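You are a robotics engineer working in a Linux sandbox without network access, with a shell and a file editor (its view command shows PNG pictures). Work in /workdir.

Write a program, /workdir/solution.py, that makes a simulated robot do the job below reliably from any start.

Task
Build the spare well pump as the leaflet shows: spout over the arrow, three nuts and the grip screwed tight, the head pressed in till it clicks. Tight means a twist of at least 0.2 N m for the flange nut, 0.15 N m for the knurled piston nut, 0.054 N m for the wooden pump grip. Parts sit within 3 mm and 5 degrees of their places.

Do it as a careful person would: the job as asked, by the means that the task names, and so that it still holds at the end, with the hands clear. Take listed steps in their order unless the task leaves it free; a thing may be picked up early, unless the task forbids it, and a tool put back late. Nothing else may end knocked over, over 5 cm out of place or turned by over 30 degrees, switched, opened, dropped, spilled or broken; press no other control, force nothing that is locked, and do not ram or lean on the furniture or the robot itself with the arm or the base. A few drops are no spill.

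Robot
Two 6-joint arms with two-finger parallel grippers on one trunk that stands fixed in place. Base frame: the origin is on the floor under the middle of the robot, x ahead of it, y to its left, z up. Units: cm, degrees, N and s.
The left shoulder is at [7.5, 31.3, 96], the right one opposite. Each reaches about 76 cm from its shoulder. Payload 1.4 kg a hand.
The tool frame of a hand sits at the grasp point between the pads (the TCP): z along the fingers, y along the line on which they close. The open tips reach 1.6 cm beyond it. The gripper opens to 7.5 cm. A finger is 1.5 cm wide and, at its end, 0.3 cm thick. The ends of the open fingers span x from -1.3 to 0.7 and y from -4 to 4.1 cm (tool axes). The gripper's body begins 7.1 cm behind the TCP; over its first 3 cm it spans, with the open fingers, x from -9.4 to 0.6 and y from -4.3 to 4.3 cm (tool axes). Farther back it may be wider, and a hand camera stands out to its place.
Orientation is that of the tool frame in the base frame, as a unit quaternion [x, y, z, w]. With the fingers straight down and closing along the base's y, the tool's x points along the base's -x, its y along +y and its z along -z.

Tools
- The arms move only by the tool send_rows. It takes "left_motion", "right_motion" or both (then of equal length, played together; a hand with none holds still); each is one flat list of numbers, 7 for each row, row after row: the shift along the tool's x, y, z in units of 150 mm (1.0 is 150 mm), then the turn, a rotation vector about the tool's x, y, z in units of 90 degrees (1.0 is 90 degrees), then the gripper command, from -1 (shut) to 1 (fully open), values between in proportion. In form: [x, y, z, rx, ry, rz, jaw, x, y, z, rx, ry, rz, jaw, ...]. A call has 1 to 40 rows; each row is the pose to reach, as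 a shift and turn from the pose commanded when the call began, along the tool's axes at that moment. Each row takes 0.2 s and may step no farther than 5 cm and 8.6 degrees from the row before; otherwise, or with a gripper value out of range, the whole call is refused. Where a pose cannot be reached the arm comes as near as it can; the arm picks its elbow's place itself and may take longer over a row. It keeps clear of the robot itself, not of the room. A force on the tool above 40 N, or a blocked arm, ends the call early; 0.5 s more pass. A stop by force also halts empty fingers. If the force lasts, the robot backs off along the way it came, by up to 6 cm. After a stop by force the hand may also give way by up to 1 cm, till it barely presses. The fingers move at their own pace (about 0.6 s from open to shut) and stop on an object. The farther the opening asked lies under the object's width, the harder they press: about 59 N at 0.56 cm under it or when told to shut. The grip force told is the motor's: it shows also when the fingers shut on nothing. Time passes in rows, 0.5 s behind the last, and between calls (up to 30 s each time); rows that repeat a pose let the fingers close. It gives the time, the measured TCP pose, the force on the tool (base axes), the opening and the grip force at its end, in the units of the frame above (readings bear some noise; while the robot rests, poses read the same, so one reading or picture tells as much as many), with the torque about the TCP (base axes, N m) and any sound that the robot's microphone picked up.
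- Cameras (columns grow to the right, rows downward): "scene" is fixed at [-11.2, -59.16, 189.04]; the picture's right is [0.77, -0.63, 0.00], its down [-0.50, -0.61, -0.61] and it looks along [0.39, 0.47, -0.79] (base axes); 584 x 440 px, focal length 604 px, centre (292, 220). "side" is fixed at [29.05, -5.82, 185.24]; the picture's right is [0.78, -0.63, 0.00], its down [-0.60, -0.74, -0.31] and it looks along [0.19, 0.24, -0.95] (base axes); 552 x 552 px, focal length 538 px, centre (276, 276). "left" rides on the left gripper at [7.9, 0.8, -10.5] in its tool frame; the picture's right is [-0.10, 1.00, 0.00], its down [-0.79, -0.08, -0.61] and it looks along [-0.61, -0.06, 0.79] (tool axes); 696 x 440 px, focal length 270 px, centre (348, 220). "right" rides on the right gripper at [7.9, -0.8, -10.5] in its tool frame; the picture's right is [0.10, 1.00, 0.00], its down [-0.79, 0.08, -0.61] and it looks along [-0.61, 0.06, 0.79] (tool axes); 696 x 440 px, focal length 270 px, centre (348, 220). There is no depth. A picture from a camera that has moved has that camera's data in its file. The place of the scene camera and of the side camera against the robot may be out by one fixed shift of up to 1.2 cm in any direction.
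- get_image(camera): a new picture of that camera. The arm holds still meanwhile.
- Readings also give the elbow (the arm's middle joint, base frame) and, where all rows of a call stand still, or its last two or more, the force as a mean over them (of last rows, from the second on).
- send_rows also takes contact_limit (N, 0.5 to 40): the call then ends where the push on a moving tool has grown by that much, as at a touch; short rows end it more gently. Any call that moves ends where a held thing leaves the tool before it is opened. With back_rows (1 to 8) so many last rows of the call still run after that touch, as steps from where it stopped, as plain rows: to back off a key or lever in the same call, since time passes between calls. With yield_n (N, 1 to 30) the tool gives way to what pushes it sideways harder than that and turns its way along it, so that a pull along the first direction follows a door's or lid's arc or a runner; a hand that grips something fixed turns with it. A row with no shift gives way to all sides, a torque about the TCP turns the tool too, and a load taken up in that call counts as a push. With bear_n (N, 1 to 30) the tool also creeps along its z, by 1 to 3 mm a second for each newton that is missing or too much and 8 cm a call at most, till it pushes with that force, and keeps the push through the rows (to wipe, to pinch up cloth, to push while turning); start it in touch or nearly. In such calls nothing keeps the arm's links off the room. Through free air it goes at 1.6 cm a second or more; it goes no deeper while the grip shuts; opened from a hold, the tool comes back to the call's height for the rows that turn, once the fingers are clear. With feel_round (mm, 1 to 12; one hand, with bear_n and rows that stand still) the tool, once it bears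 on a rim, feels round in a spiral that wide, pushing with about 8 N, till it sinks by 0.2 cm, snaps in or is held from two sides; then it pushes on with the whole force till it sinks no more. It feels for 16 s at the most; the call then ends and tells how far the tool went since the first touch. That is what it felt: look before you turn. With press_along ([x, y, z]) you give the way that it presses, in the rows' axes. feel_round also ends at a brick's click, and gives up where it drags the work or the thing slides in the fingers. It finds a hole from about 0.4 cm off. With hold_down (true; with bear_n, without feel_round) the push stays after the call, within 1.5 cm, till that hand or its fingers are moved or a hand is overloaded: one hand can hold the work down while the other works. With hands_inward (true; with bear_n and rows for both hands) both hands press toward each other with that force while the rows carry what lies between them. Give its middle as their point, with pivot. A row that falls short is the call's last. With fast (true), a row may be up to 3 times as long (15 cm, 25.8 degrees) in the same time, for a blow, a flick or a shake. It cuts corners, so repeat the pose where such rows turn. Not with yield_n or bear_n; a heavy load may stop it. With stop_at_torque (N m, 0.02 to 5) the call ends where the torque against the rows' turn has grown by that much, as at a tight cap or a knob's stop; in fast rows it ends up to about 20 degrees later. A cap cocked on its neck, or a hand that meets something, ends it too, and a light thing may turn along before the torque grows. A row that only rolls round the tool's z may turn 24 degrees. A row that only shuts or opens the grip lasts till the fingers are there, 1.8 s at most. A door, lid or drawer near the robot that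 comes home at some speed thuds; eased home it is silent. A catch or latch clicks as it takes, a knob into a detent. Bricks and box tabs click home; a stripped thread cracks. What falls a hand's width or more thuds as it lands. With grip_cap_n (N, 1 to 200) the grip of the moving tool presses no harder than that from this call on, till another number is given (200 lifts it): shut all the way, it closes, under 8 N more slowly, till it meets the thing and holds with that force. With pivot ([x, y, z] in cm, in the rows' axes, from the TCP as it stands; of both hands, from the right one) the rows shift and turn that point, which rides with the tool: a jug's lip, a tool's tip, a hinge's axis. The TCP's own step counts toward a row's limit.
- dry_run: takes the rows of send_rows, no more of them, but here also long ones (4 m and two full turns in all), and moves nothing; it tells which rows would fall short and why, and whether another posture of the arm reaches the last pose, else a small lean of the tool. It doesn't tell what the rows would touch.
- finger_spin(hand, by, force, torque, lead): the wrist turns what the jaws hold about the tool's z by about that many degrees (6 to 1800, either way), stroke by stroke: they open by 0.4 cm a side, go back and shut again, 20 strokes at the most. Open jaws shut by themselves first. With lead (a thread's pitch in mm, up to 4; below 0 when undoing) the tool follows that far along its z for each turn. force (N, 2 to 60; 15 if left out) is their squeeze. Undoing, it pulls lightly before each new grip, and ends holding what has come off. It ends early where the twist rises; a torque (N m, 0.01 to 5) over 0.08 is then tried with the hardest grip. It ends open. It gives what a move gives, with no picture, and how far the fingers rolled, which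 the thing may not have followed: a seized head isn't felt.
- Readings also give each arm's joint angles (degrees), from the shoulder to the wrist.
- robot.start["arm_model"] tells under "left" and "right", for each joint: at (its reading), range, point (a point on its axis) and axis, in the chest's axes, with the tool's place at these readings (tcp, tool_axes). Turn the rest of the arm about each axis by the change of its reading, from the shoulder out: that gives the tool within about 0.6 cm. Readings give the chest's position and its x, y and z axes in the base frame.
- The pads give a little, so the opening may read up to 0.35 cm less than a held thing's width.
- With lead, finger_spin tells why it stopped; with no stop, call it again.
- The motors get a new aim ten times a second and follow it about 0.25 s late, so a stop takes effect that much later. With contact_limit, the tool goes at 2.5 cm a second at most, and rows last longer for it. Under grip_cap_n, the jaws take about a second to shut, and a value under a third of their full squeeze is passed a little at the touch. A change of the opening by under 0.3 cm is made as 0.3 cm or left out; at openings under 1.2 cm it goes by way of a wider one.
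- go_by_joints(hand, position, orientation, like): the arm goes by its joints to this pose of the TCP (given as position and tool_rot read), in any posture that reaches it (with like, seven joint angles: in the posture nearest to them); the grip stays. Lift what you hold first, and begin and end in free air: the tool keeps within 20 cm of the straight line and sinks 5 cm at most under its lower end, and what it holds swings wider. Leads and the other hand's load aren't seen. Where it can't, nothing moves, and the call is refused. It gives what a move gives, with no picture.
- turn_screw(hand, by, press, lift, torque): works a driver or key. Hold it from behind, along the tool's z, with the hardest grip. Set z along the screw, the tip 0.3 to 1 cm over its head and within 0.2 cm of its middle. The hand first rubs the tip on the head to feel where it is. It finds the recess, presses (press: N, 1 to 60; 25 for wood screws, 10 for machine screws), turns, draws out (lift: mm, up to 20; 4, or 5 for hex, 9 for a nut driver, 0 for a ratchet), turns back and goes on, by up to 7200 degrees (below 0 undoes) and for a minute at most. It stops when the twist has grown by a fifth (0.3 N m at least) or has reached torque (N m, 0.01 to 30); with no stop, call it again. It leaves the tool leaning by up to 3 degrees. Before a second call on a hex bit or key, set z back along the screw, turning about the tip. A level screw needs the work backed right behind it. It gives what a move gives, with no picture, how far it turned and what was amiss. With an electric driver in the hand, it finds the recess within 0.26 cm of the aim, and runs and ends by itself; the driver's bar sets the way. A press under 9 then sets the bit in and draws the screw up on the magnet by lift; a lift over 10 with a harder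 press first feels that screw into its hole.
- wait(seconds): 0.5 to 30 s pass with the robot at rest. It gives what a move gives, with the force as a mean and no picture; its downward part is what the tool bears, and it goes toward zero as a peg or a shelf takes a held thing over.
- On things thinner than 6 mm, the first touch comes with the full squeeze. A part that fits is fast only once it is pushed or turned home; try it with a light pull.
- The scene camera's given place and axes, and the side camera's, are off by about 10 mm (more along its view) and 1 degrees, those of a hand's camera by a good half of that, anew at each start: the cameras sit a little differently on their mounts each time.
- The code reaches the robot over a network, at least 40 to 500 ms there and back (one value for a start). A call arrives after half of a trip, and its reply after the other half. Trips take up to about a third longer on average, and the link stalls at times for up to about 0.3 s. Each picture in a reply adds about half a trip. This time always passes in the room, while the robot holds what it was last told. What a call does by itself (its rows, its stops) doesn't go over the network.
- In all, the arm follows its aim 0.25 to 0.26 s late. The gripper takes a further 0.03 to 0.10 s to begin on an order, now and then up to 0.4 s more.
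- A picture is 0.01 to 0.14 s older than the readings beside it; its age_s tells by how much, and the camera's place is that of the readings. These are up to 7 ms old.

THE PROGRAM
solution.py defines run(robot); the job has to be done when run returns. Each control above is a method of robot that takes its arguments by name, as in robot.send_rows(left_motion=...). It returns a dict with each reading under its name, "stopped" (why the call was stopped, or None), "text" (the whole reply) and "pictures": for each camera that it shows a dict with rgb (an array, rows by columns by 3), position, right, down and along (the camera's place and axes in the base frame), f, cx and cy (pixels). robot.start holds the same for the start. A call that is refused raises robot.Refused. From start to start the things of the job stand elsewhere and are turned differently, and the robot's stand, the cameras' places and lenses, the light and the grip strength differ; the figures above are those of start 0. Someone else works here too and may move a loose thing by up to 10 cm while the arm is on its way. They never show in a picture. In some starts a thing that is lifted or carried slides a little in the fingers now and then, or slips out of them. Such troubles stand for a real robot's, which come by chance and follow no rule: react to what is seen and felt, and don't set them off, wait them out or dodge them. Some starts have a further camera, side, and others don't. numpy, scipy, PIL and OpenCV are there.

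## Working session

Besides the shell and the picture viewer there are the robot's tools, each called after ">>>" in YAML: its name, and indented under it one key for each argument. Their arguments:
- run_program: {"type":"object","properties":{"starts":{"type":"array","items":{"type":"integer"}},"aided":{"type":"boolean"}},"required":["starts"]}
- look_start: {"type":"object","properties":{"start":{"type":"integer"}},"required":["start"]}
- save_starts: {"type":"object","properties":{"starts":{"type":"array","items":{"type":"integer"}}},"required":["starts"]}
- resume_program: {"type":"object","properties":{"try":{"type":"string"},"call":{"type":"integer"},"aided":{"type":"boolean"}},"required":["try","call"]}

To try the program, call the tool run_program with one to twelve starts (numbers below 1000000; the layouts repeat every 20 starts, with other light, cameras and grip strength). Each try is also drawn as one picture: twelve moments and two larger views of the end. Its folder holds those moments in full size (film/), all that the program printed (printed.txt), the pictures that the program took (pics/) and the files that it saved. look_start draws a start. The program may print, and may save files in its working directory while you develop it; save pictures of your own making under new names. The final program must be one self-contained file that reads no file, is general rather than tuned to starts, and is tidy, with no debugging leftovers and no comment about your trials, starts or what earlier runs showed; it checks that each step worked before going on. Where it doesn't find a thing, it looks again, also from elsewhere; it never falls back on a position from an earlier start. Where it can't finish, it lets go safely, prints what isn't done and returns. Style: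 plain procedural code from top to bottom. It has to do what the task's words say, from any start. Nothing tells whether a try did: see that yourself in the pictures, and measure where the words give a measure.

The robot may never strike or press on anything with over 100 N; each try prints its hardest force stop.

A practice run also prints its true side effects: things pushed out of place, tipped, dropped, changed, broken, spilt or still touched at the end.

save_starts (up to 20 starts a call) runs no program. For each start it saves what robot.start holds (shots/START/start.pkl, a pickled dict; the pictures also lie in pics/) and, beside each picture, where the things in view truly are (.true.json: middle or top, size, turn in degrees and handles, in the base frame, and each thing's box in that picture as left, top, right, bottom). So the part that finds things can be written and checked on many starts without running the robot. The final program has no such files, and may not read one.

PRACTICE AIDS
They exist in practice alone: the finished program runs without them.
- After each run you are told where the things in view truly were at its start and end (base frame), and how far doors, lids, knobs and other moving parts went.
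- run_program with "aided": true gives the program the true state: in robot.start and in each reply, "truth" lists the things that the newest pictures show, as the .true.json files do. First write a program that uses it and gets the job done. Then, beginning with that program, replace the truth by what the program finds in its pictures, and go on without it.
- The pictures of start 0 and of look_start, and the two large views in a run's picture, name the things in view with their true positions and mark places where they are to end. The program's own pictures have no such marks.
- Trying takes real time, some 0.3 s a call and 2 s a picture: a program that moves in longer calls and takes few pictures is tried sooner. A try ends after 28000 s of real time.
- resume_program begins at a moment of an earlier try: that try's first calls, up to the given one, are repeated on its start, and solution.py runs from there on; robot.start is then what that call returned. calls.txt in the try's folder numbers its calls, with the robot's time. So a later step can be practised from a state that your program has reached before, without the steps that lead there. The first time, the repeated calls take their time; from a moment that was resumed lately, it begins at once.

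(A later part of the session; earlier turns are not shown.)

```bash
cd /workdir && cat src/l_steps.py src/m_run.py; cat dev/hook.py dev/x6.py lg.sh
```

```text
# ---------------------------------------------------------------- the steps of the leaflet

def lay_in(name):
    """Lowers the gasket, the poppet or the barrel onto the foot."""
    hand, heading = bring_in(name)
    go(hand, held_at(name, heading, 0.5 * (name == 'gasket') - SEATS[name].home), step=0.4)
    let_go(hand, 'foot')
    if name == 'gasket':
        seat(name, SEATS[name].home, (0.1, 0.1, 0.1, 0.5, 0.5, 1))
    else:
        loosen(name, (0.1, 0.1, 0.3, 1, 1, 1))
    expect(name, *look_both(hand))
    if not on_seat(name) or depth_of(name) < SEATS[name].home - 0.25 or between(where(name)[:3, 2], Z) > 5:
        raise Trouble(f'the {name} does not sit right')
    world.covered |= {'gasket': {'gasket'}, 'barrel': {'poppet'}}.get(name, set())


def put_on_nut(name):
    if where('nut1')[1, 3] < where('nut2')[1, 3] and not on_seat('nut1') and not on_seat('nut2'):
        left, right = where('nut2'), where('nut1')
        lay('nut1', left)
        lay('nut2', right)
    if not on_seat(name):
        hand, _ = bring_in(name)
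        let_go(hand, 'foot')
        find_on_seat(name, [picture(hand) for hand in HANDS])


def tighten_nuts():
    jobs = {hand: find_strokes(hand, name, (60, 65, 55, 50, 45)) for hand, name in zip(HANDS, ('nut1', 'nut2'))}
    for group in [jobs] if not world.failures['tighten the flange nuts'] else [{hand: jobs[hand]} for hand in HANDS]:
        run_down(group)
        for hand, job in group.items():
            tighten(hand, job, 0.23)


def lower_piston(hand, heading):
    go(hand, held_at('piston', heading, 0.2 - SEATS['piston'].home), step=0.6)
    slacken(hand)
    look_both(hand)
    if depth_of('piston') < SEATS['piston'].home - 1:
        raise Trouble('the piston does not go down the barrel')
    let_go(hand, 'barrel')
    seat('piston', SEATS['piston'].home, (0.15, 0.15, 0.03, 0.5, 0.5, 0.1))
    world.covered |= set(carried('piston'))
    expect('piston', *look_both(hand))


def insert_piston():
    lower_piston(*bring_in('piston'))


def piston_may_lean():
    loosen('piston', (0.1, 0.1, 0, 0.3, 0.3, 0))


def thread_on(name):
    """Lets the seal or the knurled nut down the rod as far as the barrel's mouth, and lets it slide on from there."""
    if not on_seat(name) or depth_of(name) < 8:
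        hand, heading = bring_in(name)
        go(hand, upright(inverse(world.frames[name].T), entry('piston') + 0.3 * Z, heading), step=0.4)
        slacken(hand)
        piston_may_lean()
        look_both(hand)
        if depth_of(name) < 5:
            raise Trouble(f'the {name} does not slide down the rod')
        go(hand, upright(inverse(world.frames[name].T), entry('piston') - 0.3 * Z, heading), step=0.2)
        let_go(hand, 'piston')
    seat(name, SEATS[name].rest, (0.05, 0.05, 0.1, 1, 1, 0.1))
    world.covered.add(name)
    piston_may_lean()
    look_both('left')


def raise_piston(hand, height):
    heading = heading_of(where(hand))
    go(hand, held_at('piston', heading, height), step=0.8)
    settle(hand, shift(z=height + depth_of('piston')) @ where(hand), [world.grasp[hand].pads], 0.25, 1.0)
    slacken(hand)


def tighten_knurl():
    """Runs the nut down while a hand holds the rod, and tightens it while a hand holds the piston's disc."""
    take_from('right', 'piston', 70, 85)
    raise_piston('right', -0.9)
    watch('left', apply(where('piston'), (0, 0, 3)), where('right'))
    look_both('right')
    world.covered -= {'seal', 'knurl'}
    view = picture('left')
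    find_on_seat('knurl', [view])
    expect('seal', view)
    run_down({'left': find_strokes('left', 'knurl', (90, 80))})
    withdraw('left')
    raise_piston('right', 2.6)
    look_both('right')
    take_from('left', 'disc', -65, 90)
    job = find_strokes('right', 'knurl', (80, 90, 70))
    begin_strokes('right', job)
    tighten('right', job, 0.17)
    return_piston()


def return_piston():
    """Lets the piston that a hand holds back down the barrel."""
    hand = world.frames['piston'].parent
    if world.grasp[hand] is GRASPS['disc']:
        hand = OTHER[hand]
        take_from(hand, 'piston', -60 * SIDE[hand], 85)
    heading = heading_of(where(hand))
    watch(OTHER[hand], entry('piston'), where(hand))
    if not on_seat('piston'):
        enter(hand, 'piston', heading, (0.7, 2.1))
    lower_piston(hand, heading)


def press_head():
    hand, heading = bring_in('head')

    def over_mouth(height):
        return upright(inverse(world.frames['head'].T), entry('piston') + height * Z, heading)

    if depth_of('head') < 5.5:
        go(hand, over_mouth(0.5), step=0.4)
        watch(OTHER[hand], entry('piston'), where(hand))
        for _ in range(2):
            slacken(hand)
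            piston_may_lean()
            look_both(hand)
            settle(hand, over_mouth(0.3), holes('head'), 0.06)
        world.clicked = False
        go(hand, over_mouth(-0.5), step=0.15)
    for force in (12, 19, 25, 29, 33):
        if not world.clicked:
            push(hand, [(over_mouth(-0.5), entry('piston'))], -force * Z)
    push(hand, [(over_mouth(-0.5), entry('piston'))], 0 * Z)
    let_go(hand, 'barrel')
    loosen('head', (0.1, 0.1, 0.3, 1, 1, 0))
    expect('head', *look_both(hand))
    if not world.clicked or depth_of('head') < SEATS['head'].home - 0.25 or between(where('head')[:3, 2], Z) > 4:
        raise Trouble('the head has not clicked home')


def twist_grip(hand, holder):
    """Bears down on the grip and turns it against the held rod; gives the twist that this takes."""
    T, point, twists_felt = where(hand), where('grip')[:3, 3], []
    for squeezed, force in ((False, 0), (True, 14)):
        if squeezed:
            shut_on(holder, GRASPS['neck'], 200)
        for angle in (0, -12, -24):
            push(hand, [(turn(Z, angle, point) @ T, point)], -force * Z)
        twists_felt.append(twist_on(hand))
        set_jaws(holder, GRASPS['neck'].width + 1.4, 2)
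        push(hand, [(turn(Z, angle, point) @ T, point) for angle in (-24, 0)], 0 * Z)
    return twists_felt[1] - twists_felt[0]


def screw_on_grip():
    """Holds the grip on the rod while the other hand turns the rod into it."""
    hand, heading = bring_in('grip')
    other = OTHER[hand]
    go(hand, held_at('grip', heading, -1.3), step=0.15)
    slacken(hand)
    piston_may_lean()
    look_both(hand)
    job = find_strokes(other, 'neck', (92, 85))
    job.first, job.last = job.last, job.first
    for rounds in (7, 3, 3, 3):
        begin_strokes(other, job)
        for _ in range(rounds * 80 // (job.last - job.first)):
            three_strokes({other: job})
        go(other, stroke_pose(job, (job.first + job.last) / 2))
        twist = twist_grip(hand, other)
        withdraw(other)
        go(hand, held_at('grip', heading, -SEATS['grip'].home - 0.3), step=0.2)
        slacken(hand)
        look(other)
        if twist > 0.06 and depth_of('grip') > SEATS['grip'].home - 0.15:
            break
    else:
        raise Trouble('the grip does not get tight')
    let_go(hand, 'barrel')
    skew = (bearing(where('foot')[:3, 0]) - bearing(where('grip')[:3, 0]) + 90) % 180 - 90
    middle, skew = (job.first + job.last) / 2, np.clip(skew, -80, 80)
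    park(hand)
    go(other, stroke_pose(job, middle))
    send({other: sweep(other, job, middle, middle - skew / 2, job.gap, 8)})
    shut_on(other, GRASPS['neck'], 30)
    send({other: sweep(other, job, middle - skew / 2, middle + skew / 2, 0.0, 16)})
    set_jaws(other, job.gap, 2, grip_cap_n=200)
    world.frames['grip'].T = world.frames['grip'].T @ turn(Z, skew)
    withdraw(other)


STEPS = [SimpleNamespace(label=label, part=part, action=action) for label, part, action in (
    ('bring the foot within reach', 'foot', place_foot),
    ('lay the gasket on', 'gasket', partial(lay_in, 'gasket')),
    ('put the poppet in', 'poppet', partial(lay_in, 'poppet')),
    ('set the barrel on', 'barrel', partial(lay_in, 'barrel')),
    ('put the first flange nut on', 'nut1', partial(put_on_nut, 'nut1')),
    ('put the second flange nut on', 'nut2', partial(put_on_nut, 'nut2')),
    ('tighten the flange nuts', 'barrel', tighten_nuts),
    ('put the piston in', 'piston', insert_piston),
    ('put the seal on', 'seal', partial(thread_on, 'seal')),
    ('put the knurled nut on', 'knurl', partial(thread_on, 'knurl')),
    ('tighten the knurled nut', 'knurl', tighten_knurl),
    ('press the head in', 'head', press_head),
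    ('screw the grip on', 'grip', screw_on_grip))]


# ---------------------------------------------------------------- the survey

# Two sets of places to look from, for the left hand: point, heading, pitch and opening.
LOOKOUTS = ((((30, 10, 106), 0, 18, 0.0), ((34, 15, 100), 35, 10, OPEN), ((38, 28, 100), 0, 15, 0.0),
             ((36, 22, 101), -65, 18, OPEN)),
            (((36, 44, 99), -25, 20, OPEN), ((44, 30, 98), -35, 25, 0.0), ((30, 20, 98), -10, 0, OPEN),
             ((38, 8, 102), -15, 25, 0.0)))


def arrow_shows(T, views):
    """How much lighter than the plate the place of the white arrow is, if the foot is at the pose T."""
    arrow, plate = (apply(T, level([(3.8, -y), (3.8, y), (4.3, -y / 2), (4.3, y / 2)], 1.45)) for y in (0.4, 4))
    score = 0
    for view in views:
        seen = in_picture(view, arrow) & ~hidden(view.T[:3, 3], arrow, view.hands + [(SHAPES['foot'], T)])
        light, dark = (view.tone[sample(view.tone, project(view, points)[0])].min(1) for points in (arrow, plate))
        score += (light[seen] - np.median(dark) - 0.12).sum()
    return score


def face_foot(views, earlier):
    """Turns the foot's model, which fits either way round, as it was earlier or else as its arrow shows."""
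    ways = where('foot'), where('foot') @ turn(Z, 180)
    lay('foot', max(ways, key=lambda T: arrow_shows(T, views) if earlier is None else T[:3, 0] @ earlier[:3, 0]))


def park_both():
    for hand in sorted(HANDS, key=lambda hand: -where(hand)[1, 3] * SIDE[hand]):
        park(hand)


def look_round():
    views = []
    park_both()
    for hand, s in SIDE.items():
        for (x, y, z), heading, pitch, gap in LOOKOUTS[world.surveys % 2]:
            T = aim((x, y * s, z), heading * s, pitch)
            if find_way(hand, T, OPEN):
                travel(hand, T, gap)
                views.append(picture(hand))
        park(hand)
    world.surveys += 1
    return views


def is_lost(name, reports):
    if name not in world.frames:
        return True
    verdicts = [report[name] for report in reports if name in report]
    missed = sum(v.size for v in verdicts if poor(v)) > sum(v.size for v in verdicts if not poor(v))
    return (any if world.frames[name].parent is None else all)((missed, world.misses[name] >= MISSES))


def survey(views):
    """Finds the board and every part that isn't where it was last seen."""
    if 'board' not in world.frames:
        if not any(find_board(view) for view in views):
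            raise Trouble('the board is not to be seen')
        for hand in HANDS:
            find_lens(hand, [view for view in views if view.hand == hand])
    things_may_slide(2)
    reports, earlier = digest_again(views), where('foot') if 'foot' in world.frames else None
    for view in views:
        paint(view)
    for group in (LARGE_PARTS, SMALL_PARTS):
        lost = [name for name in group if is_lost(name, reports)]
        lost = [name for name in lost if 'foot' not in lost or name not in carried('foot')]
        found = search(lost, views)
        if 'foot' in found:
            face_foot(views, earlier)
        elif 'foot' in lost:
            raise Trouble('the foot is not to be seen')
        for name in group:
            world.misses[name] = MISSES if name in lost and name not in found and not on_seat(name, 1.5) else 0
            if name in found:
                world.covered.discard(name)
                world.done = [step for step in world.done if step.part != name or name == 'foot' and on_seat('barrel')]
            elif on_seat(name, 1.5) and world.frames[name].parent is None:
                seat(name, SEATS[name].rest, (0.1, 0.1, 0.2, 1, 1, 5))
        reports = digest_again(views)
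    if not world.fixtures:
        world.reserved = world.fixtures = [(SHAPES[name], where(name)) for name in ('gasket', 'grip') if name in world.frames]


# ---------------------------------------------------------------- the job

def free_hands():
    """Opens empty hands, and leaves what the others hold on its seat or on the board."""
    for hand in HANDS:
        if hand not in world.grasp and where(hand)[2, 3] < 97 and world.jaw[hand] < OPEN:
            set_jaws(hand, max(world.gap[hand] + 1.4, world.jaw[hand]), 2, grip_cap_n=200)
            withdraw(hand)
    for hand, grasp in list(world.grasp.items()):
        if grasp.part == 'piston' and (carried('piston') or on_seat('piston')):
            return_piston()
        elif on_seat(grasp.part):
            let_go(hand, SEATS[grasp.part].base)
        else:
            set_down(hand)


def begin(robot):
    world.robot, world.reply = robot, robot.start
    start_filter(robot.start)
    world.sent, world.jaw = dict(world.read), dict.fromkeys(HANDS, OPEN)
    world.trim = {hand: np.eye(4) for hand in HANDS}
    world.grasp, world.misses, world.failures, world.done = {}, Counter(), Counter(), []
    world.reserved = world.fixtures = []
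    world.surveys, world.clicked = 0, False


def work():
    """Goes through the steps; after a trouble it frees the hands, looks round and takes the step up again."""
    unsure = not world.surveys
    while len(world.done) < len(STEPS):
        step = next(step for step in STEPS if step not in world.done)
        needed = PARTS if step is STEPS[0] else ('foot', step.part)
        try:
            if unsure or any(world.misses[name] >= MISSES for name in needed):
                free_hands()
                survey(look_round())
                unsure = False
                for name in needed:
                    if world.misses[name] >= MISSES:
                        raise Trouble(f'the {name} is not to be seen')
            else:
                step.action()
                world.done.append(step)
        except (Trouble, world.robot.Refused) as trouble:
            print(f'While trying to {step.label}: {trouble}.')
            world.failures[step.label] += 1
            unsure = True
            if world.failures[step.label] > 5:
                return


def run(robot):
    begin(robot)
    work()
    for closing in (free_hands, park_both):
        try:
            closing()
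        except (Trouble, robot.Refused) as trouble:
            print(f'While clearing the hands: {trouble}.')
    left = [step.label for step in STEPS if step not in world.done]
    print('Not done: ' + '; '.join(left) + '.' if left else 'The pump is built.')


# ================= dev hooks
import pickle, os, time, json
np.set_printoptions(precision=2, suppress=True, linewidth=200)
DEV = SimpleNamespace(calls=0, log=None, truth=None, n=0, save=True, t0=time.time())
TN={'pump foot':'foot','rubber gasket':'gasket','brass poppet':'poppet','pump barrel':'barrel','pump piston':'piston','leather seal':'seal','flange nut':'nut','knurled piston nut':'knurl','pump head':'head','wooden pump grip':'grip','pump board':'board'}
def L(*a):
    if DEV.log is None: DEV.log = open('log.txt', 'w')
    print(*a, file=DEV.log, flush=True)
def P(*a):
    print(*a); L(*a)
def extra(r):
    return [l for l in r['text'].split('\n') if l.strip() and not l.startswith(('t:', 'left_', 'right_', 'chest', 'left joints allow', 'right joints allow', 'stops so far', 'stopped in'))]
def hp(T):
    return f'({T[0,3]:.2f} {T[1,3]:.2f} {T[2,3]:.2f} h{heading_of(T):.1f} p{between(T[:3,2],-Z):.1f} r{np.degrees(np.arcsin(T[2,1])):.1f})'
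class Rob:
    def __init__(s, r): s.r = r; s.start = r.start; s.Refused = r.Refused
    def __getattr__(s, n):
        f = getattr(s.r, n)
        def g(**k):
            DEV.calls += 1
            r = f(**k); DEV.last = r
            if 'truth' in r and r['truth']: DEV.truth = r['truth']
            if n == 'get_image': DEV.pic = r['pictures'][k['camera']]
            return r
        return g
_send = send
def send(legs, **o):
    d = _send(legs, **o); r = world.reply
    for h, rows in legs.items():
        e = world.read[h] @ inverse(rows[-1][0])
        L(f"#{DEV.calls} t{r['t']:.0f} {h[0]} n{len(rows)} {hp(where(h))} lag{world.read[h][:3,3]-rows[-1][0][:3,3]} {step_of(e)[3:].round(1)} F{r[h+'_force']} T{r[h+'_wrist_torque']} g{r[h+'_finger_gap']}/{r[h+'_grip_force']}", o or '', r['stopped'] or '', extra(r) or '')
    return d
def draw(view, k=2):
    im = cv2.resize((view.rgb[:,:,::-1]**0.8*255).astype(np.uint8), None, fx=k, fy=k, interpolation=cv2.INTER_CUBIC)
    bodies = scene_bodies({})
    for (body,T),(idx,o) in zip(bodies, visible_edges(view,bodies,bodies)):
        if body is CARRIAGE or not len(idx): continue
        for u in trace(view,body,T,idx).pixels: cv2.circle(im,tuple(((u+0.5)*k-0.5).round().astype(int)),1,(0,255,0),-1)
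    return im[::-1,::-1].copy()
def rep(r): return ' '.join(f'{n[:4]}:{v.size:.0f}/{v.met*100:.0f}'+(f'/t{v.tint*100:.0f}!' if poor(v) else '') for n,v in r.items() if v.size>60 or n in HANDS)
def pp(T): return f'({T[0,3]:.2f} {T[1,3]:.2f} {T[2,3]:.2f} tilt{between(T[:3,2],Z):.1f}@{bearing(T[:3,2]):.0f} yaw{bearing(T[:3,0]):.1f})'
_look = look
def look(hand):
    before = where(hand); bh = {n: where(n) for h in HANDS for n in carried(h)[:1] if n in SEATS}
    v = _look(hand)
    L(f'#{DEV.calls} look {hand[0]} dT{step_of(inverse(before)@where(hand))}', rep(v.report), '|', *[f'{n} d{where(n)[:3,3]-T[:3,3]} off{where(n)[:3,3]-entry(n)} tilt{between(where(n)[:3,2],Z):.1f}' for n,T in bh.items()])
    if DEV.save: cv2.imwrite(f'o{DEV.calls:04d}.jpg', draw(v))
    return v
def truth(*names):
    for t in DEV.truth or ():
        if TN.get(t['name']) in names or not names: P('   truth', {k: v for k, v in t.items() if k not in ('box', 'size')})
def checkpoint(tag):
    d = dict(vars(world)); d.pop('robot'); d['calls'] = DEV.calls
    pickle.dump(d, open(f'ck_{tag}.pkl', 'wb')); P(f"== {tag} call {DEV.calls} t {world.reply['t']:.0f} real {time.time()-DEV.t0:.0f}")
def restore(robot, path):
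    d = pickle.load(open('/workdir/runs/' + path, 'rb')); DEV.calls = d.pop('calls'); vars(world).update(d); world.robot = Rob(robot); note(robot.start); world.grasp = getattr(world, 'grasp', {})
def snap(cam):
    world.robot.get_image(camera=cam)
_picture = picture
def picture(hand):
    d = dict(vars(world)); d.pop('robot'); d['reply'] = {k: v for k, v in d['reply'].items() if k != 'pictures'}
    d.pop('views', None); d.pop('done', None)
    state = pickle.dumps(d)
    v = _picture(hand)
    if DEV.save:
        pic = dict(DEV.pic); pic['rgb'] = cv2.imencode('.png', np.asarray(pic['rgb']), [cv2.IMWRITE_PNG_COMPRESSION, 1])[1]
        pickle.dump((hand, state, pic), open(f's{DEV.calls:04d}.pkl', 'wb'))
    return v
def rel(n, b='foot'): P(n, 'on', b, pp(inverse(where(b)) @ where(n)))

def _logged(name, fmt):
    f = globals()[name]
    def g(*a, **k):
        L(f'>> {name}', fmt(*a)); return f(*a, **k)
    globals()[name] = g
_logged('reach', lambda h, k, hold: f'{h} {k} {hp(where(GRASPS[k].part) @ hold)}')
_logged('drag', lambda k, w, h, hold: f'{k} {w} {h} foot {pp(where("foot"))} guess {pp(dragged(where("foot"), k, w)[-1])}')
_logged('find_foot', lambda h, g, s: f'guess {pp(g)}')
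_logged('begin_strokes', lambda h, j: f'{h} {j.key} {j.first} {j.last} p{between(j.hold[:3,2],-Z):.0f}')
_logged('set_down', lambda h, *a: f'{h} {world.grasp[h].part}')
_logged('park', lambda h, *a: h)
_logged('watch', lambda h, *a: h)
_logged('enter', lambda h, n, *a: f'{h} {n}')
_logged('free_hands', lambda: '')
_logged('search', lambda n, v: n)
_logged('expect', lambda n, *v: n + ' ' + ' '.join(f'{x.report[n].size:.0f}/{x.report[n].met:.2f}/{x.report[n].tint:.2f}' for x in v if n in x.report))
_logged('lay', lambda n, T: f'{n} {pp(T)}')
_logged('seat', lambda n, d, *a: f'{n} {d:.2f}')
_survey = survey
def survey(views):
    _survey(views)
    for n in PARTS:
        if n in world.frames: L('   ', n, pp(where(n)), world.frames[n].parent, world.misses[n] or '')
    checkpoint(f'survey{world.surveys}')
def _step(i, step):
    f = step.action
    def g():
        L(f'>>>> {step.label}')
        try: f()
        except Exception as e:
            import traceback; L('!!!!', repr(e), [x.name for x in traceback.extract_tb(e.__traceback__) if x.name != 'g']); raise
        if step.part in SEATS: L('   ', step.part, f'depth {depth_of(step.part):.2f}', pp(inverse(where('foot')) @ where(step.part)))
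        checkpoint(f's{i}', i)
        if i == DEV.stop: raise Stop()
    step.action = g
class Stop(Exception): pass
DEV.stop = 99
for _i, _s in enumerate(STEPS): _step(_i, _s)
def checkpoint(tag, i=None):
    d = dict(vars(world)); d.pop('robot'); d['calls'] = DEV.calls
    d['reply'] = {k: v for k, v in d['reply'].items() if k != 'pictures'}
    d['done'] = [STEPS.index(s) for s in world.done] + ([i] if i is not None else [])
    d['grasp'] = {h: [k for k in GRASPS if GRASPS[k] is g][0] for h, g in world.grasp.items()}
    pickle.dump(d, open(f'ck_{tag}.pkl', 'wb')); L(f"== {tag} call {DEV.calls} t {world.reply['t']:.0f} real {time.time()-DEV.t0:.0f}")
def restore(robot, path):
    d = pickle.load(open('/workdir/runs/' + path, 'rb')); DEV.calls = d.pop('calls'); vars(world).update(d); world.robot = Rob(robot); note(robot.start)
    world.done = [STEPS[i] for i in world.done]; world.grasp = {h: GRASPS[k] for h, k in world.grasp.items()}
_run = run
def full(robot, stop=99, resume=None):
    global begin
    DEV.stop = stop
    if resume:
        begin = lambda r: restore(robot, resume)
    try: _run(Rob(robot))
    except Stop: pass
    print(f"t {world.reply['t']:.0f} calls {DEV.calls} real {time.time()-DEV.t0:.0f}")
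def run(robot): full(robot)
#!/bin/bash
# lg.sh pattern run
grep -E "${1:-.}" /workdir/runs/$2/log.txt | sed -e 's/ F\[.*\] g/ g/' -e 's/  */ /g' -e 's/dT\[[^]]*\]//' | cut -c1-${W:-260}
```

>>> run_program:
  starts: [1,9,15,13]

```text
start 1: the program ran to its end; ended at 2808 s after 1905 calls; force stops 1, the hardest at 44 N; side effects: none; picture: runs/051_start1/film.png
truly, at the start (base frame, cm): pump foot middle [53.6, 2.0, 76.4], turned -90.0 degrees; rubber gasket middle [37.0, 31.0, 74.1], turned -90.0 degrees; brass poppet middle [46.6, 19.7, 74.8], turned -60.0 degrees; pump barrel middle [50.4, 31.0, 79.4], turned -90.0 degrees; pump piston middle [43.6, -35.5, 81.4], turned 82.0 degrees; leather seal middle [61.3, -24.3, 73.9], turned -168.0 degrees; flange nut middle [43.6, 12.4, 74.0], turned -70.0 degrees; flange nut middle [36.2, 2.9, 74.0], turned 74.0 degrees; knurled piston nut middle [41.3, -11.0, 74.5], turned 5.0 degrees; pump head middle [51.0, -32.0, 74.6], turned -90.0 degrees; wooden pump grip middle [38.0, -30.0, 75.1], turned -90.0 degrees; pump board middle [47.0, 2.0, 73.2], turned -90.0 degrees
truly, at the end (base frame, cm): pump foot middle [53.2, 1.9, 76.4], turned -93.0 degrees; rubber gasket middle [52.6, 1.8, 76.9], turned 87.0 degrees; brass poppet middle [52.5, 1.9, 76.8], turned -105.0 degrees; pump barrel middle [50.0, 2.2, 83.3], turned -94.0 degrees; pump piston middle [52.6, 2.1, 87.5], turned 123.0 degrees; leather seal middle [52.6, 2.1, 81.4], turned -114.0 degrees; flange nut middle [52.9, 8.6, 78.7], turned 164.0 degrees; flange nut middle [52.2, -4.6, 78.7], turned 34.0 degrees; knurled piston nut middle [52.5, 2.1, 82.3], turned -148.0 degrees; pump head middle [52.6, 2.0, 90.2], turned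 -80.0 degrees; wooden pump grip middle [52.6, 2.0, 96.3], turned 84.0 degrees
While trying to put the poppet in: the poppet is not where it should be.
While trying to put the first flange nut on: the nut1 does not go in.
While trying to put the first flange nut on: the nut1 has slipped out of the left hand.
While trying to tighten the flange nuts: the nut2 does not get tight.
While trying to tighten the flange nuts: the nut1 does not get tight.
While trying to tighten the flange nuts: the nut1 does not get tight.
While trying to tighten the flange nuts: the nut1 does not get tight.
While trying to put the piston in: the piston is not where it should be.
While trying to tighten the knurled nut: the knurl is not where it should be.
While trying to tighten the knurled nut: the seal is not where it should be.
While trying to screw the grip on: the piston is not where it should be.
The pump is built.
t 2808 calls 1905 real 4562

start 9: the program ran to its end; ended at 1371 s after 849 calls; force stops 0; side effects: none; picture: runs/051_start9/film.png
truly, at the start (base frame, cm): pump foot middle [52.2, 2.3, 76.4], turned -91.0 degrees; rubber gasket middle [35.9, 31.4, 74.1], turned -91.0 degrees; brass poppet middle [33.1, 13.6, 74.8], turned 76.0 degrees; pump barrel middle [49.3, 31.3, 79.4], turned -91.0 degrees; pump piston middle [47.1, -51.4, 73.2], turned -166.0 degrees; leather seal middle [36.2, -37.5, 73.9], turned 178.0 degrees; flange nut middle [37.4, 7.9, 74.0], turned 10.0 degrees; flange nut middle [39.8, -7.1, 74.0], turned -121.0 degrees; knurled piston nut middle [27.6, -15.8, 73.3], turned 134.0 degrees; pump head middle [49.2, -31.7, 74.6], turned -91.0 degrees; wooden pump grip middle [36.3, -29.6, 75.1], turned -91.0 degrees; pump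 board middle [45.6, 2.3, 73.2], turned -91.0 degrees
truly, at the end (base frame, cm): pump foot middle [52.4, 2.2, 76.4], turned -91.0 degrees; rubber gasket middle [51.9, 2.1, 76.9], turned 89.0 degrees; brass poppet middle [51.8, 2.1, 76.8], turned 27.0 degrees; pump barrel middle [49.1, 2.1, 83.3], turned -91.0 degrees; pump piston middle [51.8, 2.0, 87.6], turned -56.0 degrees; leather seal middle [51.8, 2.2, 81.4], turned -144.0 degrees; flange nut middle [51.8, 8.8, 78.7], turned -127.0 degrees; flange nut middle [51.7, -4.4, 78.7], turned 142.0 degrees; knurled piston nut middle [51.7, 2.2, 82.3], turned 125.0 degrees; pump head middle [51.8, 2.0, 90.3], turned -83.0 degrees; wooden pump grip middle [52.0, 1.8, 96.3], turned 93.0 degrees
While trying to put the poppet in: the poppet is not where it should be.
While trying to screw the grip on: the piston is not between the fingers.
The pump is built.
t 1371 calls 849 real 2465

start 15: the program ran to its end; ended at 1026 s after 695 calls; force stops 0; side effects: none; picture: runs/051_start15/film.png
truly, at the start (base frame, cm): pump foot middle [68.6, 17.0, 76.4], turned -90.0 degrees; rubber gasket middle [52.0, 46.0, 74.1], turned -90.0 degrees; brass poppet middle [54.6, 27.5, 74.8], turned 8.0 degrees; pump barrel middle [65.4, 46.0, 79.4], turned -90.0 degrees; pump piston middle [47.8, -21.9, 81.4], turned -37.0 degrees; leather seal middle [68.5, -25.8, 73.6], turned -172.0 degrees; flange nut middle [52.7, 14.7, 74.0], turned 115.0 degrees; flange nut middle [56.5, 9.6, 74.0], turned -150.0 degrees; knurled piston nut middle [43.0, 31.0, 73.2], turned 93.0 degrees; pump head middle [66.0, -17.0, 74.6], turned -90.0 degrees; wooden pump grip middle [53.0, -15.0, 75.1], turned -90.0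 degrees
truly, at the end (base frame, cm): pump foot middle [53.2, 5.4, 76.4], turned -86.0 degrees; rubber gasket middle [52.6, 5.4, 76.9], turned 94.0 degrees; brass poppet middle [52.6, 5.3, 76.8], turned -48.0 degrees; pump barrel middle [49.9, 5.3, 83.3], turned -86.0 degrees; pump piston middle [52.3, 5.5, 87.5], turned -45.0 degrees; leather seal middle [52.4, 5.5, 81.4], turned -117.0 degrees; flange nut middle [52.1, 12.0, 78.7], turned -4.0 degrees; flange nut middle [53.1, -1.2, 78.7], turned 84.0 degrees; knurled piston nut middle [52.3, 5.5, 82.3], turned 132.0 degrees; pump head middle [66.0, -17.0, 74.6], turned -90.0 degrees; wooden pump grip middle [53.0, -15.0, 75.1], turned -90.0 degrees
While trying to put the knurled nut on: the knurl does not slide down the rod.
While trying to put the knurled nut on: the knurl is not where it should be.
While trying to put the knurled nut on: the knurl is not where it should be.
While trying to put the knurled nut on: the knurl is not where it should be.
While trying to put the knurled nut on: the knurl is not where it should be.
While trying to put the knurled nut on: the knurl is not where it should be.
Not done: put the knurled nut on; tighten the knurled nut; press the head in; screw the grip on.
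t 1026 calls 695 real 1364

start 13: the program ran to its end; ended at 795 s after 559 calls; force stops 0; side effects: spare pump cup is still touched; picture: runs/051_start13/film.png
truly, at the start (base frame, cm): pump foot middle [56.7, 13.8, 76.4], turned -5.0 degrees; rubber gasket middle [41.8, 32.5, 74.1], turned -91.0 degrees; brass poppet middle [33.3, 7.0, 73.6], turned 146.0 degrees; pump barrel middle [55.1, 32.4, 79.4], turned -91.0 degrees; pump piston middle [62.7, -20.1, 81.4], turned -2.0 degrees; leather seal middle [35.7, -29.6, 73.9], turned 178.0 degrees; flange nut middle [42.9, -5.4, 74.0], turned 159.0 degrees; flange nut middle [52.7, -4.3, 74.0], turned -22.0 degrees; knurled piston nut middle [64.2, -31.1, 74.5], turned -77.0 degrees; pump head middle [55.2, -30.6, 74.6], turned -91.0 degrees; wooden pump grip middle [42.2, -28.5, 75.1], turned -91.0 degrees; pump board middle [51.5, 3.4, 73.2], turned -91.0 degrees
truly, at the end (base frame, cm): pump foot middle [52.3, 2.9, 76.4], turned -89.0 degrees; rubber gasket middle [51.6, 2.9, 76.9], turned 91.0 degrees; brass poppet middle [51.8, 3.0, 76.8], turned 146.0 degrees; pump barrel middle [49.1, 2.9, 83.3], turned -89.0 degrees; pump piston middle [51.9, 2.8, 87.5], turned 46.0 degrees; leather seal middle [27.8, -37.3, 99.5], turned 108.0 degrees; flange nut middle [51.8, -3.7, 78.7], turned 165.0 degrees; flange nut middle [51.6, 9.5, 78.7], turned -124.0 degrees; knurled piston nut middle [64.2, -31.1, 74.5], turned -77.0 degrees; pump head middle [55.2, -30.7, 74.6], turned -91.0 degrees; wooden pump grip middle [42.2, -28.5, 75.1], turned -91.0 degrees
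While trying to bring the foot within reach: the right hand finds no free way.
While trying to put the seal on: the seal has swung too far in the fingers.
While trying to put the seal on: there is no place to set the seal down.
While trying to put the seal on: there is no place to set the seal down.
While trying to put the seal on: there is no place to set the seal down.
While trying to put the seal on: there is no place to set the seal down.
While trying to put the seal on: there is no place to set the seal down.
While clearing the hands: there is no place to set the seal down.
Not done: put the seal on; put the knurled nut on; tighten the knurled nut; press the head in; screw the grip on.
t 795 calls 559 real 1085
```

View /workdir/runs/051_start9/film.png

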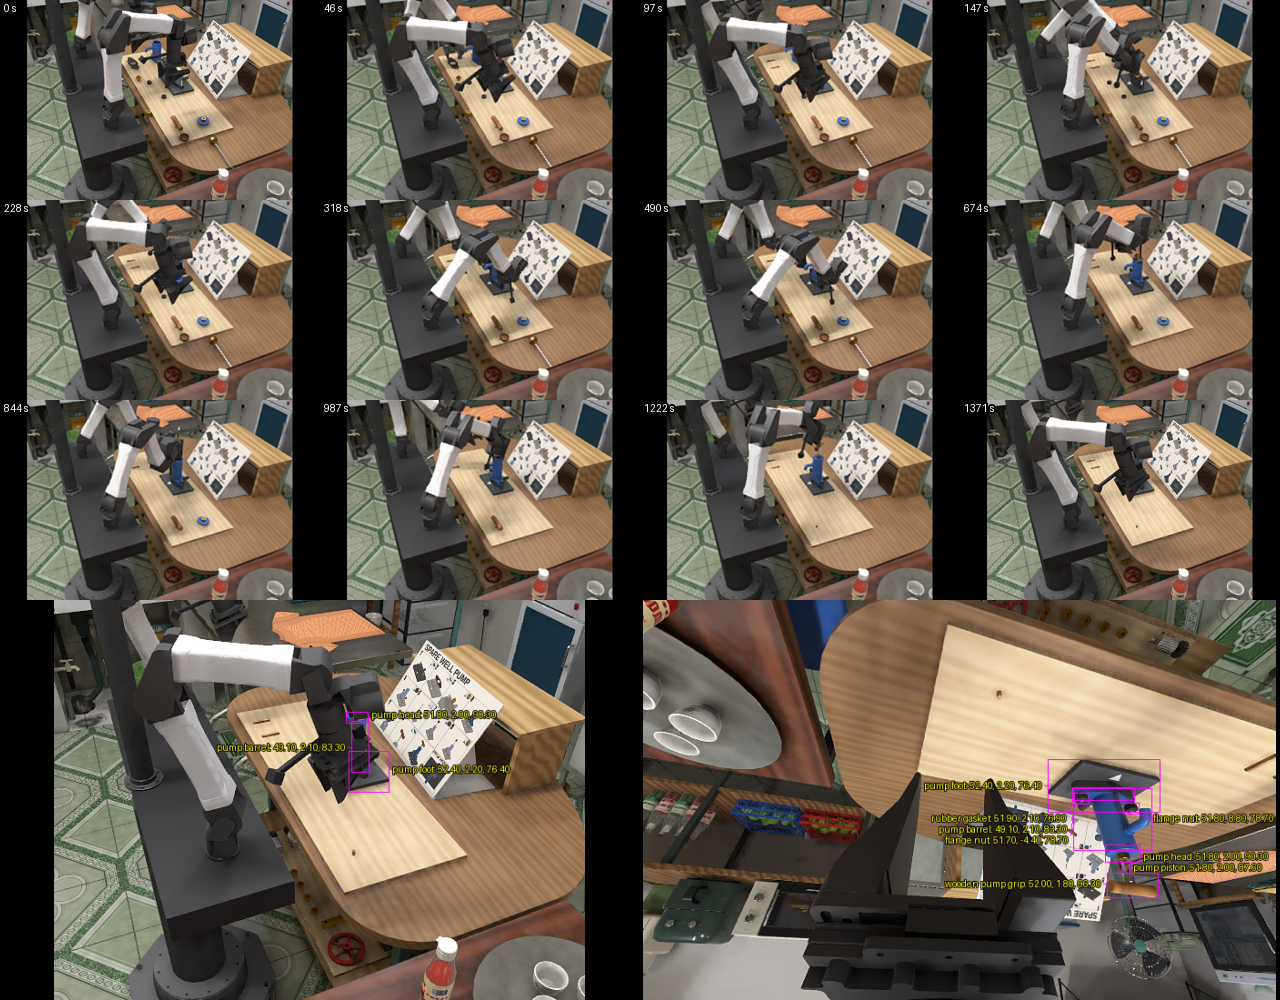

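```bash
cd /workdir; for s in 1 9; do echo "--- $s"; W=200 ./lg.sh "^(>>>>|!!!!|==|    [a-z]+[0-9]? depth)" 051_start$s; done; ls runs/051_start9 | grep -v -E "^(o|s)[0-9]+" | head -40; cat runs/051_start9/printed.txt
```

```text
--- 1
== survey1 call 20 t 31 real 52
>>>> bring the foot within reach
== s0 call 20 t 31 real 52
>>>> lay the gasket on
 gasket depth 2.87 (0.01 0.10 3.53 tilt0.2@121 yaw-179.9)
== s1 call 58 t 84 real 118
>>>> put the poppet in
!!!! Trouble('the poppet is not where it should be') ['lay_in', 'bring_in', 'fetch', 'pick', 'reach', 'expect']
== survey2 call 84 t 124 real 167
>>>> put the poppet in
 poppet depth 1.57 (0.05 0.03 1.93 tilt1.1@-0 yaw132.3)
== s2 call 121 t 167 real 212
>>>> set the barrel on
 barrel depth 2.57 (0.02 -0.02 3.83 tilt0.2@39 yaw0.0)
== s3 call 180 t 227 real 282
>>>> put the first flange nut on
!!!! Trouble('the nut1 does not go in') ['put_on_nut', 'bring_in', 'enter']
== survey3 call 318 t 370 real 473
>>>> put the first flange nut on
 nut1 depth 0.99 (0.03 -6.59 5.41 tilt0.8@-12 yaw123.6)
== s4 call 363 t 420 real 541
>>>> put the second flange nut on
 nut2 depth 1.01 (0.07 6.60 5.39 tilt0.4@135 yaw-154.7)
== s5 call 403 t 456 real 587
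>>>> tighten the flange nuts
!!!! Trouble('the nut2 does not get tight') ['tighten_nuts', 'tighten']
== survey4 call 642 t 884 real 1242
>>>> tighten the flange nuts
!!!! Trouble('the nut1 does not get tight') ['tighten_nuts', 'tighten']
== survey5 call 810 t 1146 real 1572
>>>> tighten the flange nuts
!!!! Trouble('the nut1 does not get tight') ['tighten_nuts', 'tighten']
== survey6 call 978 t 1402 real 1971
>>>> tighten the flange nuts
!!!! Trouble('the nut1 does not get tight') ['tighten_nuts', 'tighten']
== survey7 call 1146 t 1660 real 2424
>>>> tighten the flange nuts
 barrel depth 2.59 (-0.02 -0.04 3.81 tilt0.3@28 yaw-0.2)
== s6 call 1309 t 1917 real 2809
>>>> put the piston in
!!!! Trouble('the piston is not where it should be') ['insert_piston', 'bring_in', 'fetch', 'pick', 'reach', 'expect']
== survey8 call 1337 t 1955 real 2842
>>>> put the piston in
 piston depth 10.20 (-0.05 -0.10 6.06 tilt0.1@-59 yaw-170.6)
== s7 call 1368 t 1990 real 2888
>>>> put the seal on
 seal depth 15.05 (-0.05 -0.09 7.52 tilt0.1@10 yaw-155.1)
== s8 call 1405 t 2030 real 2954
>>>> put the knurled nut on
 knurl depth 14.10 (-0.08 -0.10 8.46 tilt0.2@-39 yaw138.8)
== s9 call 1449 t 2075 real 3026
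>>>> tighten the knurled nut
!!!! Trouble('the knurl is not where it should be') ['tighten_knurl', 'run_down', 'begin_strokes', 'expect']
== survey9 call 1497 t 2142 real 3147
>>>> tighten the knurled nut
!!!! Trouble('the seal is not where it should be') ['tighten_knurl', 'expect']
== survey10 call 1570 t 2224 real 3255
>>>> tighten the knurled nut
 knurl depth 14.93 (0.13 -0.13 7.63 tilt1.1@134 yaw125.7)
== s10 call 1724 t 2435 real 3712
>>>> press the head in
 head depth 6.90 (0.00 0.01 15.63 tilt0.2@-32 yaw-166.0)
== s11 call 1767 t 2484 real 3813
>>>> screw the grip on
!!!! Trouble('the piston is not where it should be') ['screw_on_grip', 'begin_strokes', 'expect']
== survey11 call 1847 t 2648 real 4169
>>>> screw the grip on
 grip depth 1.37 (0.04 0.23 21.15 tilt1.1@8 yaw180.0)
== s12 call 1901 t 2802 real 4556
--- 9
== survey1 call 20 t 32 real 54
>>>> bring the foot within reach
== s0 call 20 t 32 real 54
>>>> lay the gasket on
 gasket depth 2.84 (-0.02 0.00 3.56 tilt0.1@60 yaw-179.7)
== s1 call 52 t 80 real 112
>>>> put the poppet in
!!!! Trouble('the poppet is not where it should be') ['lay_in', 'bring_in', 'fetch', 'pick', 'reach', 'expect']
== survey2 call 78 t 120 real 159
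>>>> put the poppet in
 poppet depth 1.57 (-0.08 0.00 1.93 tilt1.5@-3 yaw131.3)
== s2 call 118 t 165 real 211
>>>> set the barrel on
 barrel depth 2.50 (0.01 0.06 3.90 tilt0.8@-9 yaw-0.2)
== s3 call 154 t 206 real 258
>>>> put the first flange nut on
 nut1 depth 1.01 (0.02 -6.63 5.39 tilt0.2@-160 yaw94.9)
== s4 call 189 t 245 real 304
>>>> put the second flange nut on
 nut2 depth 0.98 (0.01 6.61 5.42 tilt0.5@-142 yaw134.5)
== s5 call 255 t 304 real 397
>>>> tighten the flange nuts
 barrel depth 2.54 (0.04 0.07 3.86 tilt0.4@-13 yaw-0.5)
== s6 call 342 t 491 real 676
>>>> put the piston in
 piston depth 10.20 (0.05 0.11 6.11 tilt0.5@-36 yaw-45.3)
== s7 call 401 t 570 real 761
>>>> put the seal on
 seal depth 15.05 (0.12 0.01 7.55 tilt0.2@5 yaw-173.7)
== s8 call 431 t 608 real 809
>>>> put the knurled nut on
 knurl depth 14.10 (0.15 -0.01 8.50 tilt0.3@39 yaw-82.3)
== s9 call 468 t 651 real 869
>>>> tighten the knurled nut
 knurl depth 14.98 (0.16 -0.06 7.62 tilt1.0@144 yaw-89.8)
== s10 call 646 t 938 real 1400
>>>> press the head in
 head depth 6.93 (0.14 0.07 15.67 tilt0.4@-98 yaw-169.5)
== s11 call 690 t 989 real 1478
>>>> screw the grip on
!!!! Trouble('the piston is not between the fingers') ['screw_on_grip', 'shut_on']
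== survey3 call 794 t 1216 real 2022
>>>> screw the grip on
 grip depth 1.55 (-0.13 0.28 21.05 tilt1.1@-80 yaw-0.0)
== s12 call 845 t 1365 real 2460
calls.txt
ck_s0.pkl
ck_s1.pkl
ck_s10.pkl
ck_s11.pkl
ck_s12.pkl
ck_s2.pkl
ck_s3.pkl
ck_s4.pkl
ck_s5.pkl
ck_s6.pkl
ck_s7.pkl
ck_s8.pkl
ck_s9.pkl
ck_survey1.pkl
ck_survey2.pkl
ck_survey3.pkl
film
film.png
log.txt
pics
printed.txt
solution.py
While trying to put the poppet in: the poppet is not where it should be.
While trying to screw the grip on: the piston is not between the fingers.
The pump is built.
t 1371 calls 849 real 2465
```

```bash
cd /workdir && W=250 ./lg.sh "." 051_start1 | awk '/^>>>> put the poppet/{c++} c==1' | head -30; echo; W=250 ./lg.sh "." 051_start9 | awk '/^>>>> put the poppet/{c++} c==1' | grep -E "look|expect|poppet"; grep -E "^    poppet" runs/051_start{1,9}/log.txt | head -12
```

```text
>>>> put the poppet in
>> reach left poppet (47.27 19.79 76.98 h2.6 p40.0 r-0.1)
>> park right
#59 t87 r n4 (41.52 1.73 88.56 h31.5 p64.6 r-0.2) lag[ 0.06 -0.15 -0.11] [-0.2 -0.1 -0.4] g7.5/0.1 
#60 t90 r n11 (27.20 -37.90 101.19 h9.7 p19.8 r0.3) lag[0.24 0. 0.16] [-0. 0.2 -0.1] g7.5/0.1 
#61 t92 l n6 (53.54 6.88 84.10 h-50.0 p42.2 r1.3) lag[-0.03 0.03 0.02] [ 0.1 0.1 -0.1] g3.02/0.0 
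#62 t94 l n7 (44.70 19.48 80.07 h2.0 p39.9 r-0.2) lag[-0.04 -0.14 0. ] [-0. 0.3 -0.5] g3.02/0.0 
#63 look l  boar:334/98 foot:1357/82 barr:1080/97 nut1:290/98 left:251/98 popp:323/0/t0! |
>> expect poppet 323/0.00/0.00
!!!! Trouble('the poppet is not where it should be') ['lay_in', 'bring_in', 'fetch', 'pick', 'reach', 'expect']
>> free_hands 
#64 t96 l n2 (44.82 19.46 80.08 h2.0 p40.2 r0.0) lag[-0.04 -0.1 0.03] [ 0.3 0. -0.3] g4.42/0.0 {'grip_cap_n': 200} 
#65 t97 l n3 (42.35 19.19 83.18 h2.0 p40.4 r-0.3) lag[ 0.1 -0.17 0.03] [-0.3 -0.2 -0.1] g4.42/0.0 
>> park right
>> park left
#66 t100 l n8 (27.62 38.16 101.29 h-9.4 p20.0 r0.3) lag[0.64 0.17 0.27] [ 0.3 -0.1 0.5] g4.42/0.0 
#67 t101 l n3 (36.18 43.95 99.08 h-24.9 p19.9 r0.0) lag[ 0.16 -0.05 0.07] [0.1 0.1 0.1] g7.5/0.1 
#69 t104 l n4 (44.03 29.79 98.03 h-35.1 p24.9 r0.0) lag[ 0.02 -0.2 0.02] [ 0.1 0. -0.1] g0.0/38.3 
#71 t106 l n5 (30.01 19.96 98.13 h-10.2 p0.3 r-0.1) lag[-0. -0.03 0.12] [-0.1 -0.2 -0.2] g7.5/0.2 
#73 t109 l n4 (38.13 7.92 102.08 h-15.1 p25.0 r-0.1) lag[ 0.12 -0.07 0.07] [-0.1 0. -0.1] g0.0/39.4 
>> park left
#75 t112 l n8 (27.32 37.70 101.05 h-10.0 p20.5 r0.2) lag[ 0.31 -0.28 0.03] [ 0.1 -0.5 0. ] g0.0/39.7 
#76 t114 r n3 (35.84 -43.79 98.93 h24.9 p19.7 r0.0) lag[-0.16 0.2 -0.08] [-0.1 0.3 -0.1] g7.5/0.0 
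#78 t116 r n4 (44.00 -29.72 97.81 h35.0 p24.7 r0.0) lag[ 0. 0.27 -0.19] [-0.2 0.3 -0. ] g0.0/43.5 
#80 t119 r n5 (30.20 -20.05 97.95 h10.0 p0.1 r-0.1) lag[ 0.2 -0.05 -0.06] [-0.1 -0.1 0. ] g7.46/0.1 
#82 t121 r n4 (38.04 -7.94 101.51 h15.3 p24.5 r0.1) lag[ 0.04 0.06 -0.49] [0. 0.5 0.3] g0.0/41.6 
>> park right
#84 t124 r n8 (27.36 -37.91 100.92 h10.0 p19.9 r-0.3) lag[ 0.36 0.08 -0.08] [-0.3 0.1 0. ] g0.0/41.5 
>> search []
>> search ['poppet']

>>>> put the poppet in
>> reach right poppet (33.20 13.48 77.02 h50.3 p40.0 r0.0)
#56 look r  boar:307/99 foot:982/93 barr:253/91 nut2:264/98 righ:214/100 popp:314/0/t0! |
>> expect poppet 314/0.00/0.00
!!!! Trouble('the poppet is not where it should be') ['lay_in', 'bring_in', 'fetch', 'pick', 'reach', 'expect']
>> search ['poppet']
>> lay poppet (42.52 10.72 73.20 tilt0.0@0 yaw0.0)
 poppet (42.43 10.73 73.22 tilt0.0@-33 yaw-1.4) None 
runs/051_start1/log.txt:    poppet (47.92 19.89 73.17 tilt0.0@-69 yaw0.3) None 
runs/051_start1/log.txt:    poppet (52.98 16.32 73.20 tilt0.1@179 yaw-0.2) None 
runs/051_start1/log.txt:    poppet depth 1.57 (0.05 0.03 1.93 tilt1.1@-0 yaw132.3)
runs/051_start1/log.txt:    poppet (54.29 2.10 75.16 tilt1.1@-170 yaw-48.3) foot 
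runs/051_start1/log.txt:    poppet (54.31 2.08 75.15 tilt1.0@-169 yaw-48.5) foot 
runs/051_start1/log.txt:    poppet (54.33 2.10 75.15 tilt1.0@-169 yaw-48.5) foot 
runs/051_start1/log.txt:    poppet (54.30 2.13 75.14 tilt1.0@-169 yaw-48.6) foot 
runs/051_start1/log.txt:    poppet (54.31 2.16 75.14 tilt1.0@-169 yaw-48.5) foot 
runs/051_start1/log.txt:    poppet (53.96 2.08 75.14 tilt0.9@-173 yaw-51.4) foot 
runs/051_start1/log.txt:    poppet (53.97 2.06 75.13 tilt0.9@-172 yaw-51.5) foot 
runs/051_start1/log.txt:    poppet (53.97 2.06 75.13 tilt0.9@-172 yaw-51.5) foot 
runs/051_start1/log.txt:    poppet (54.00 2.12 75.13 tilt0.9@-171 yaw-51.5) foot 
```

```bash
cd /workdir && head -5 runs/051_start9/calls.txt; cat dev/tw.py; cat dev/mont.py
```

```text
1 1.7 s send_rows
2 4.5 s send_rows
3 7.2 s send_rows
4 7.3 s get_image
5 9.9 s send_rows
import re,sys
for r in sys.argv[1:]:
    L=open(f'/workdir/runs/{r}/log.txt').read().split('\n')
    out=[]
    for i,l in enumerate(L[:-1]):
        if l.startswith('>>>> tighten'): out.append('\n'+l[13:25])
        m=re.match(r'#(\d+) t\d+ ([lr]) n14 .*F(\[.*?\]) T\[.*?, .*?, (.*?)\] g(\S+)',l)
        if m and ' n4 ' in L[i+1] and float(m.group(5).split('/')[1])>20:
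            t2=float(re.search(r'T\[.*?, .*?, (.*?)\]',L[i+1]).group(1)); out.append(f'{m.group(1)}{m.group(2)}:{float(m.group(4))-t2:.2f}({t2:.2f})')
    print(r,' '.join(out))
import sys,glob,cv2,numpy as np
# mont.py RUN ids... [-c x0 y0 x1 y1] [-s scale] [-n cols]
a=sys.argv[1:]; crop=None; sc=0.5; cols=2
if '-c' in a: i=a.index('-c'); crop=list(map(int,a[i+1:i+5])); del a[i:i+5]
if '-s' in a: i=a.index('-s'); sc=float(a[i+1]); del a[i:i+2]
if '-n' in a: i=a.index('-n'); cols=int(a[i+1]); del a[i:i+2]
d=(glob.glob('/workdir/runs/'+a[0]) or sorted(glob.glob('/workdir/runs/'+a[0]+'*')))[-1]; t=[]
for k in a[1:]:
    if k[0]=='f': im=cv2.imread(sorted(glob.glob(d+'/film/*'))[int(k[1:])]); im=cv2.resize(im,(int(1392*sc),int(1392*sc*im.shape[0]/im.shape[1])))
    else:
        if k[0]=='p':
            calls=[int(l.split()[0]) for l in open(d+'/calls.txt') if 'get_image' in l]
            fs=[f for f in sorted(glob.glob(d+'/pics/*.png'),key=lambda f:int(f.split('/')[-1].split('_')[0])) if '/000_' not in f]
            f=fs[calls.index(int(k[1:]))-len(calls)]; im=cv2.imread(f)
            if 'left' in f or 'right' in f: im=im[::-1,::-1]
            im=cv2.resize((255*(im/255)**0.8).astype(np.uint8),None,fx=2,fy=2,interpolation=cv2.INTER_CUBIC)
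        else: im=cv2.imread(d+'/o%04d.jpg'%int(k))
        if crop: im=im[crop[1]:crop[3],crop[0]:crop[2]]
        im=cv2.resize(im,None,fx=sc,fy=sc,interpolation=cv2.INTER_AREA if sc<1 else cv2.INTER_CUBIC)
    t.append(cv2.putText(im.copy(),k,(5,20),0,0.6,(0,0,255),2))
H=max(i.shape[0] for i in t); W=max(i.shape[1] for i in t)
t=[cv2.copyMakeBorder(i,0,H-i.shape[0],0,W-i.shape[1],0) for i in t]; cols=min(cols,len(t))
while len(t)%cols: t.append(t[0]*0)
cv2.imwrite('/workdir/v/a.png',np.vstack([np.hstack(t[i:i+cols]) for i in range(0,len(t),cols)]))
```

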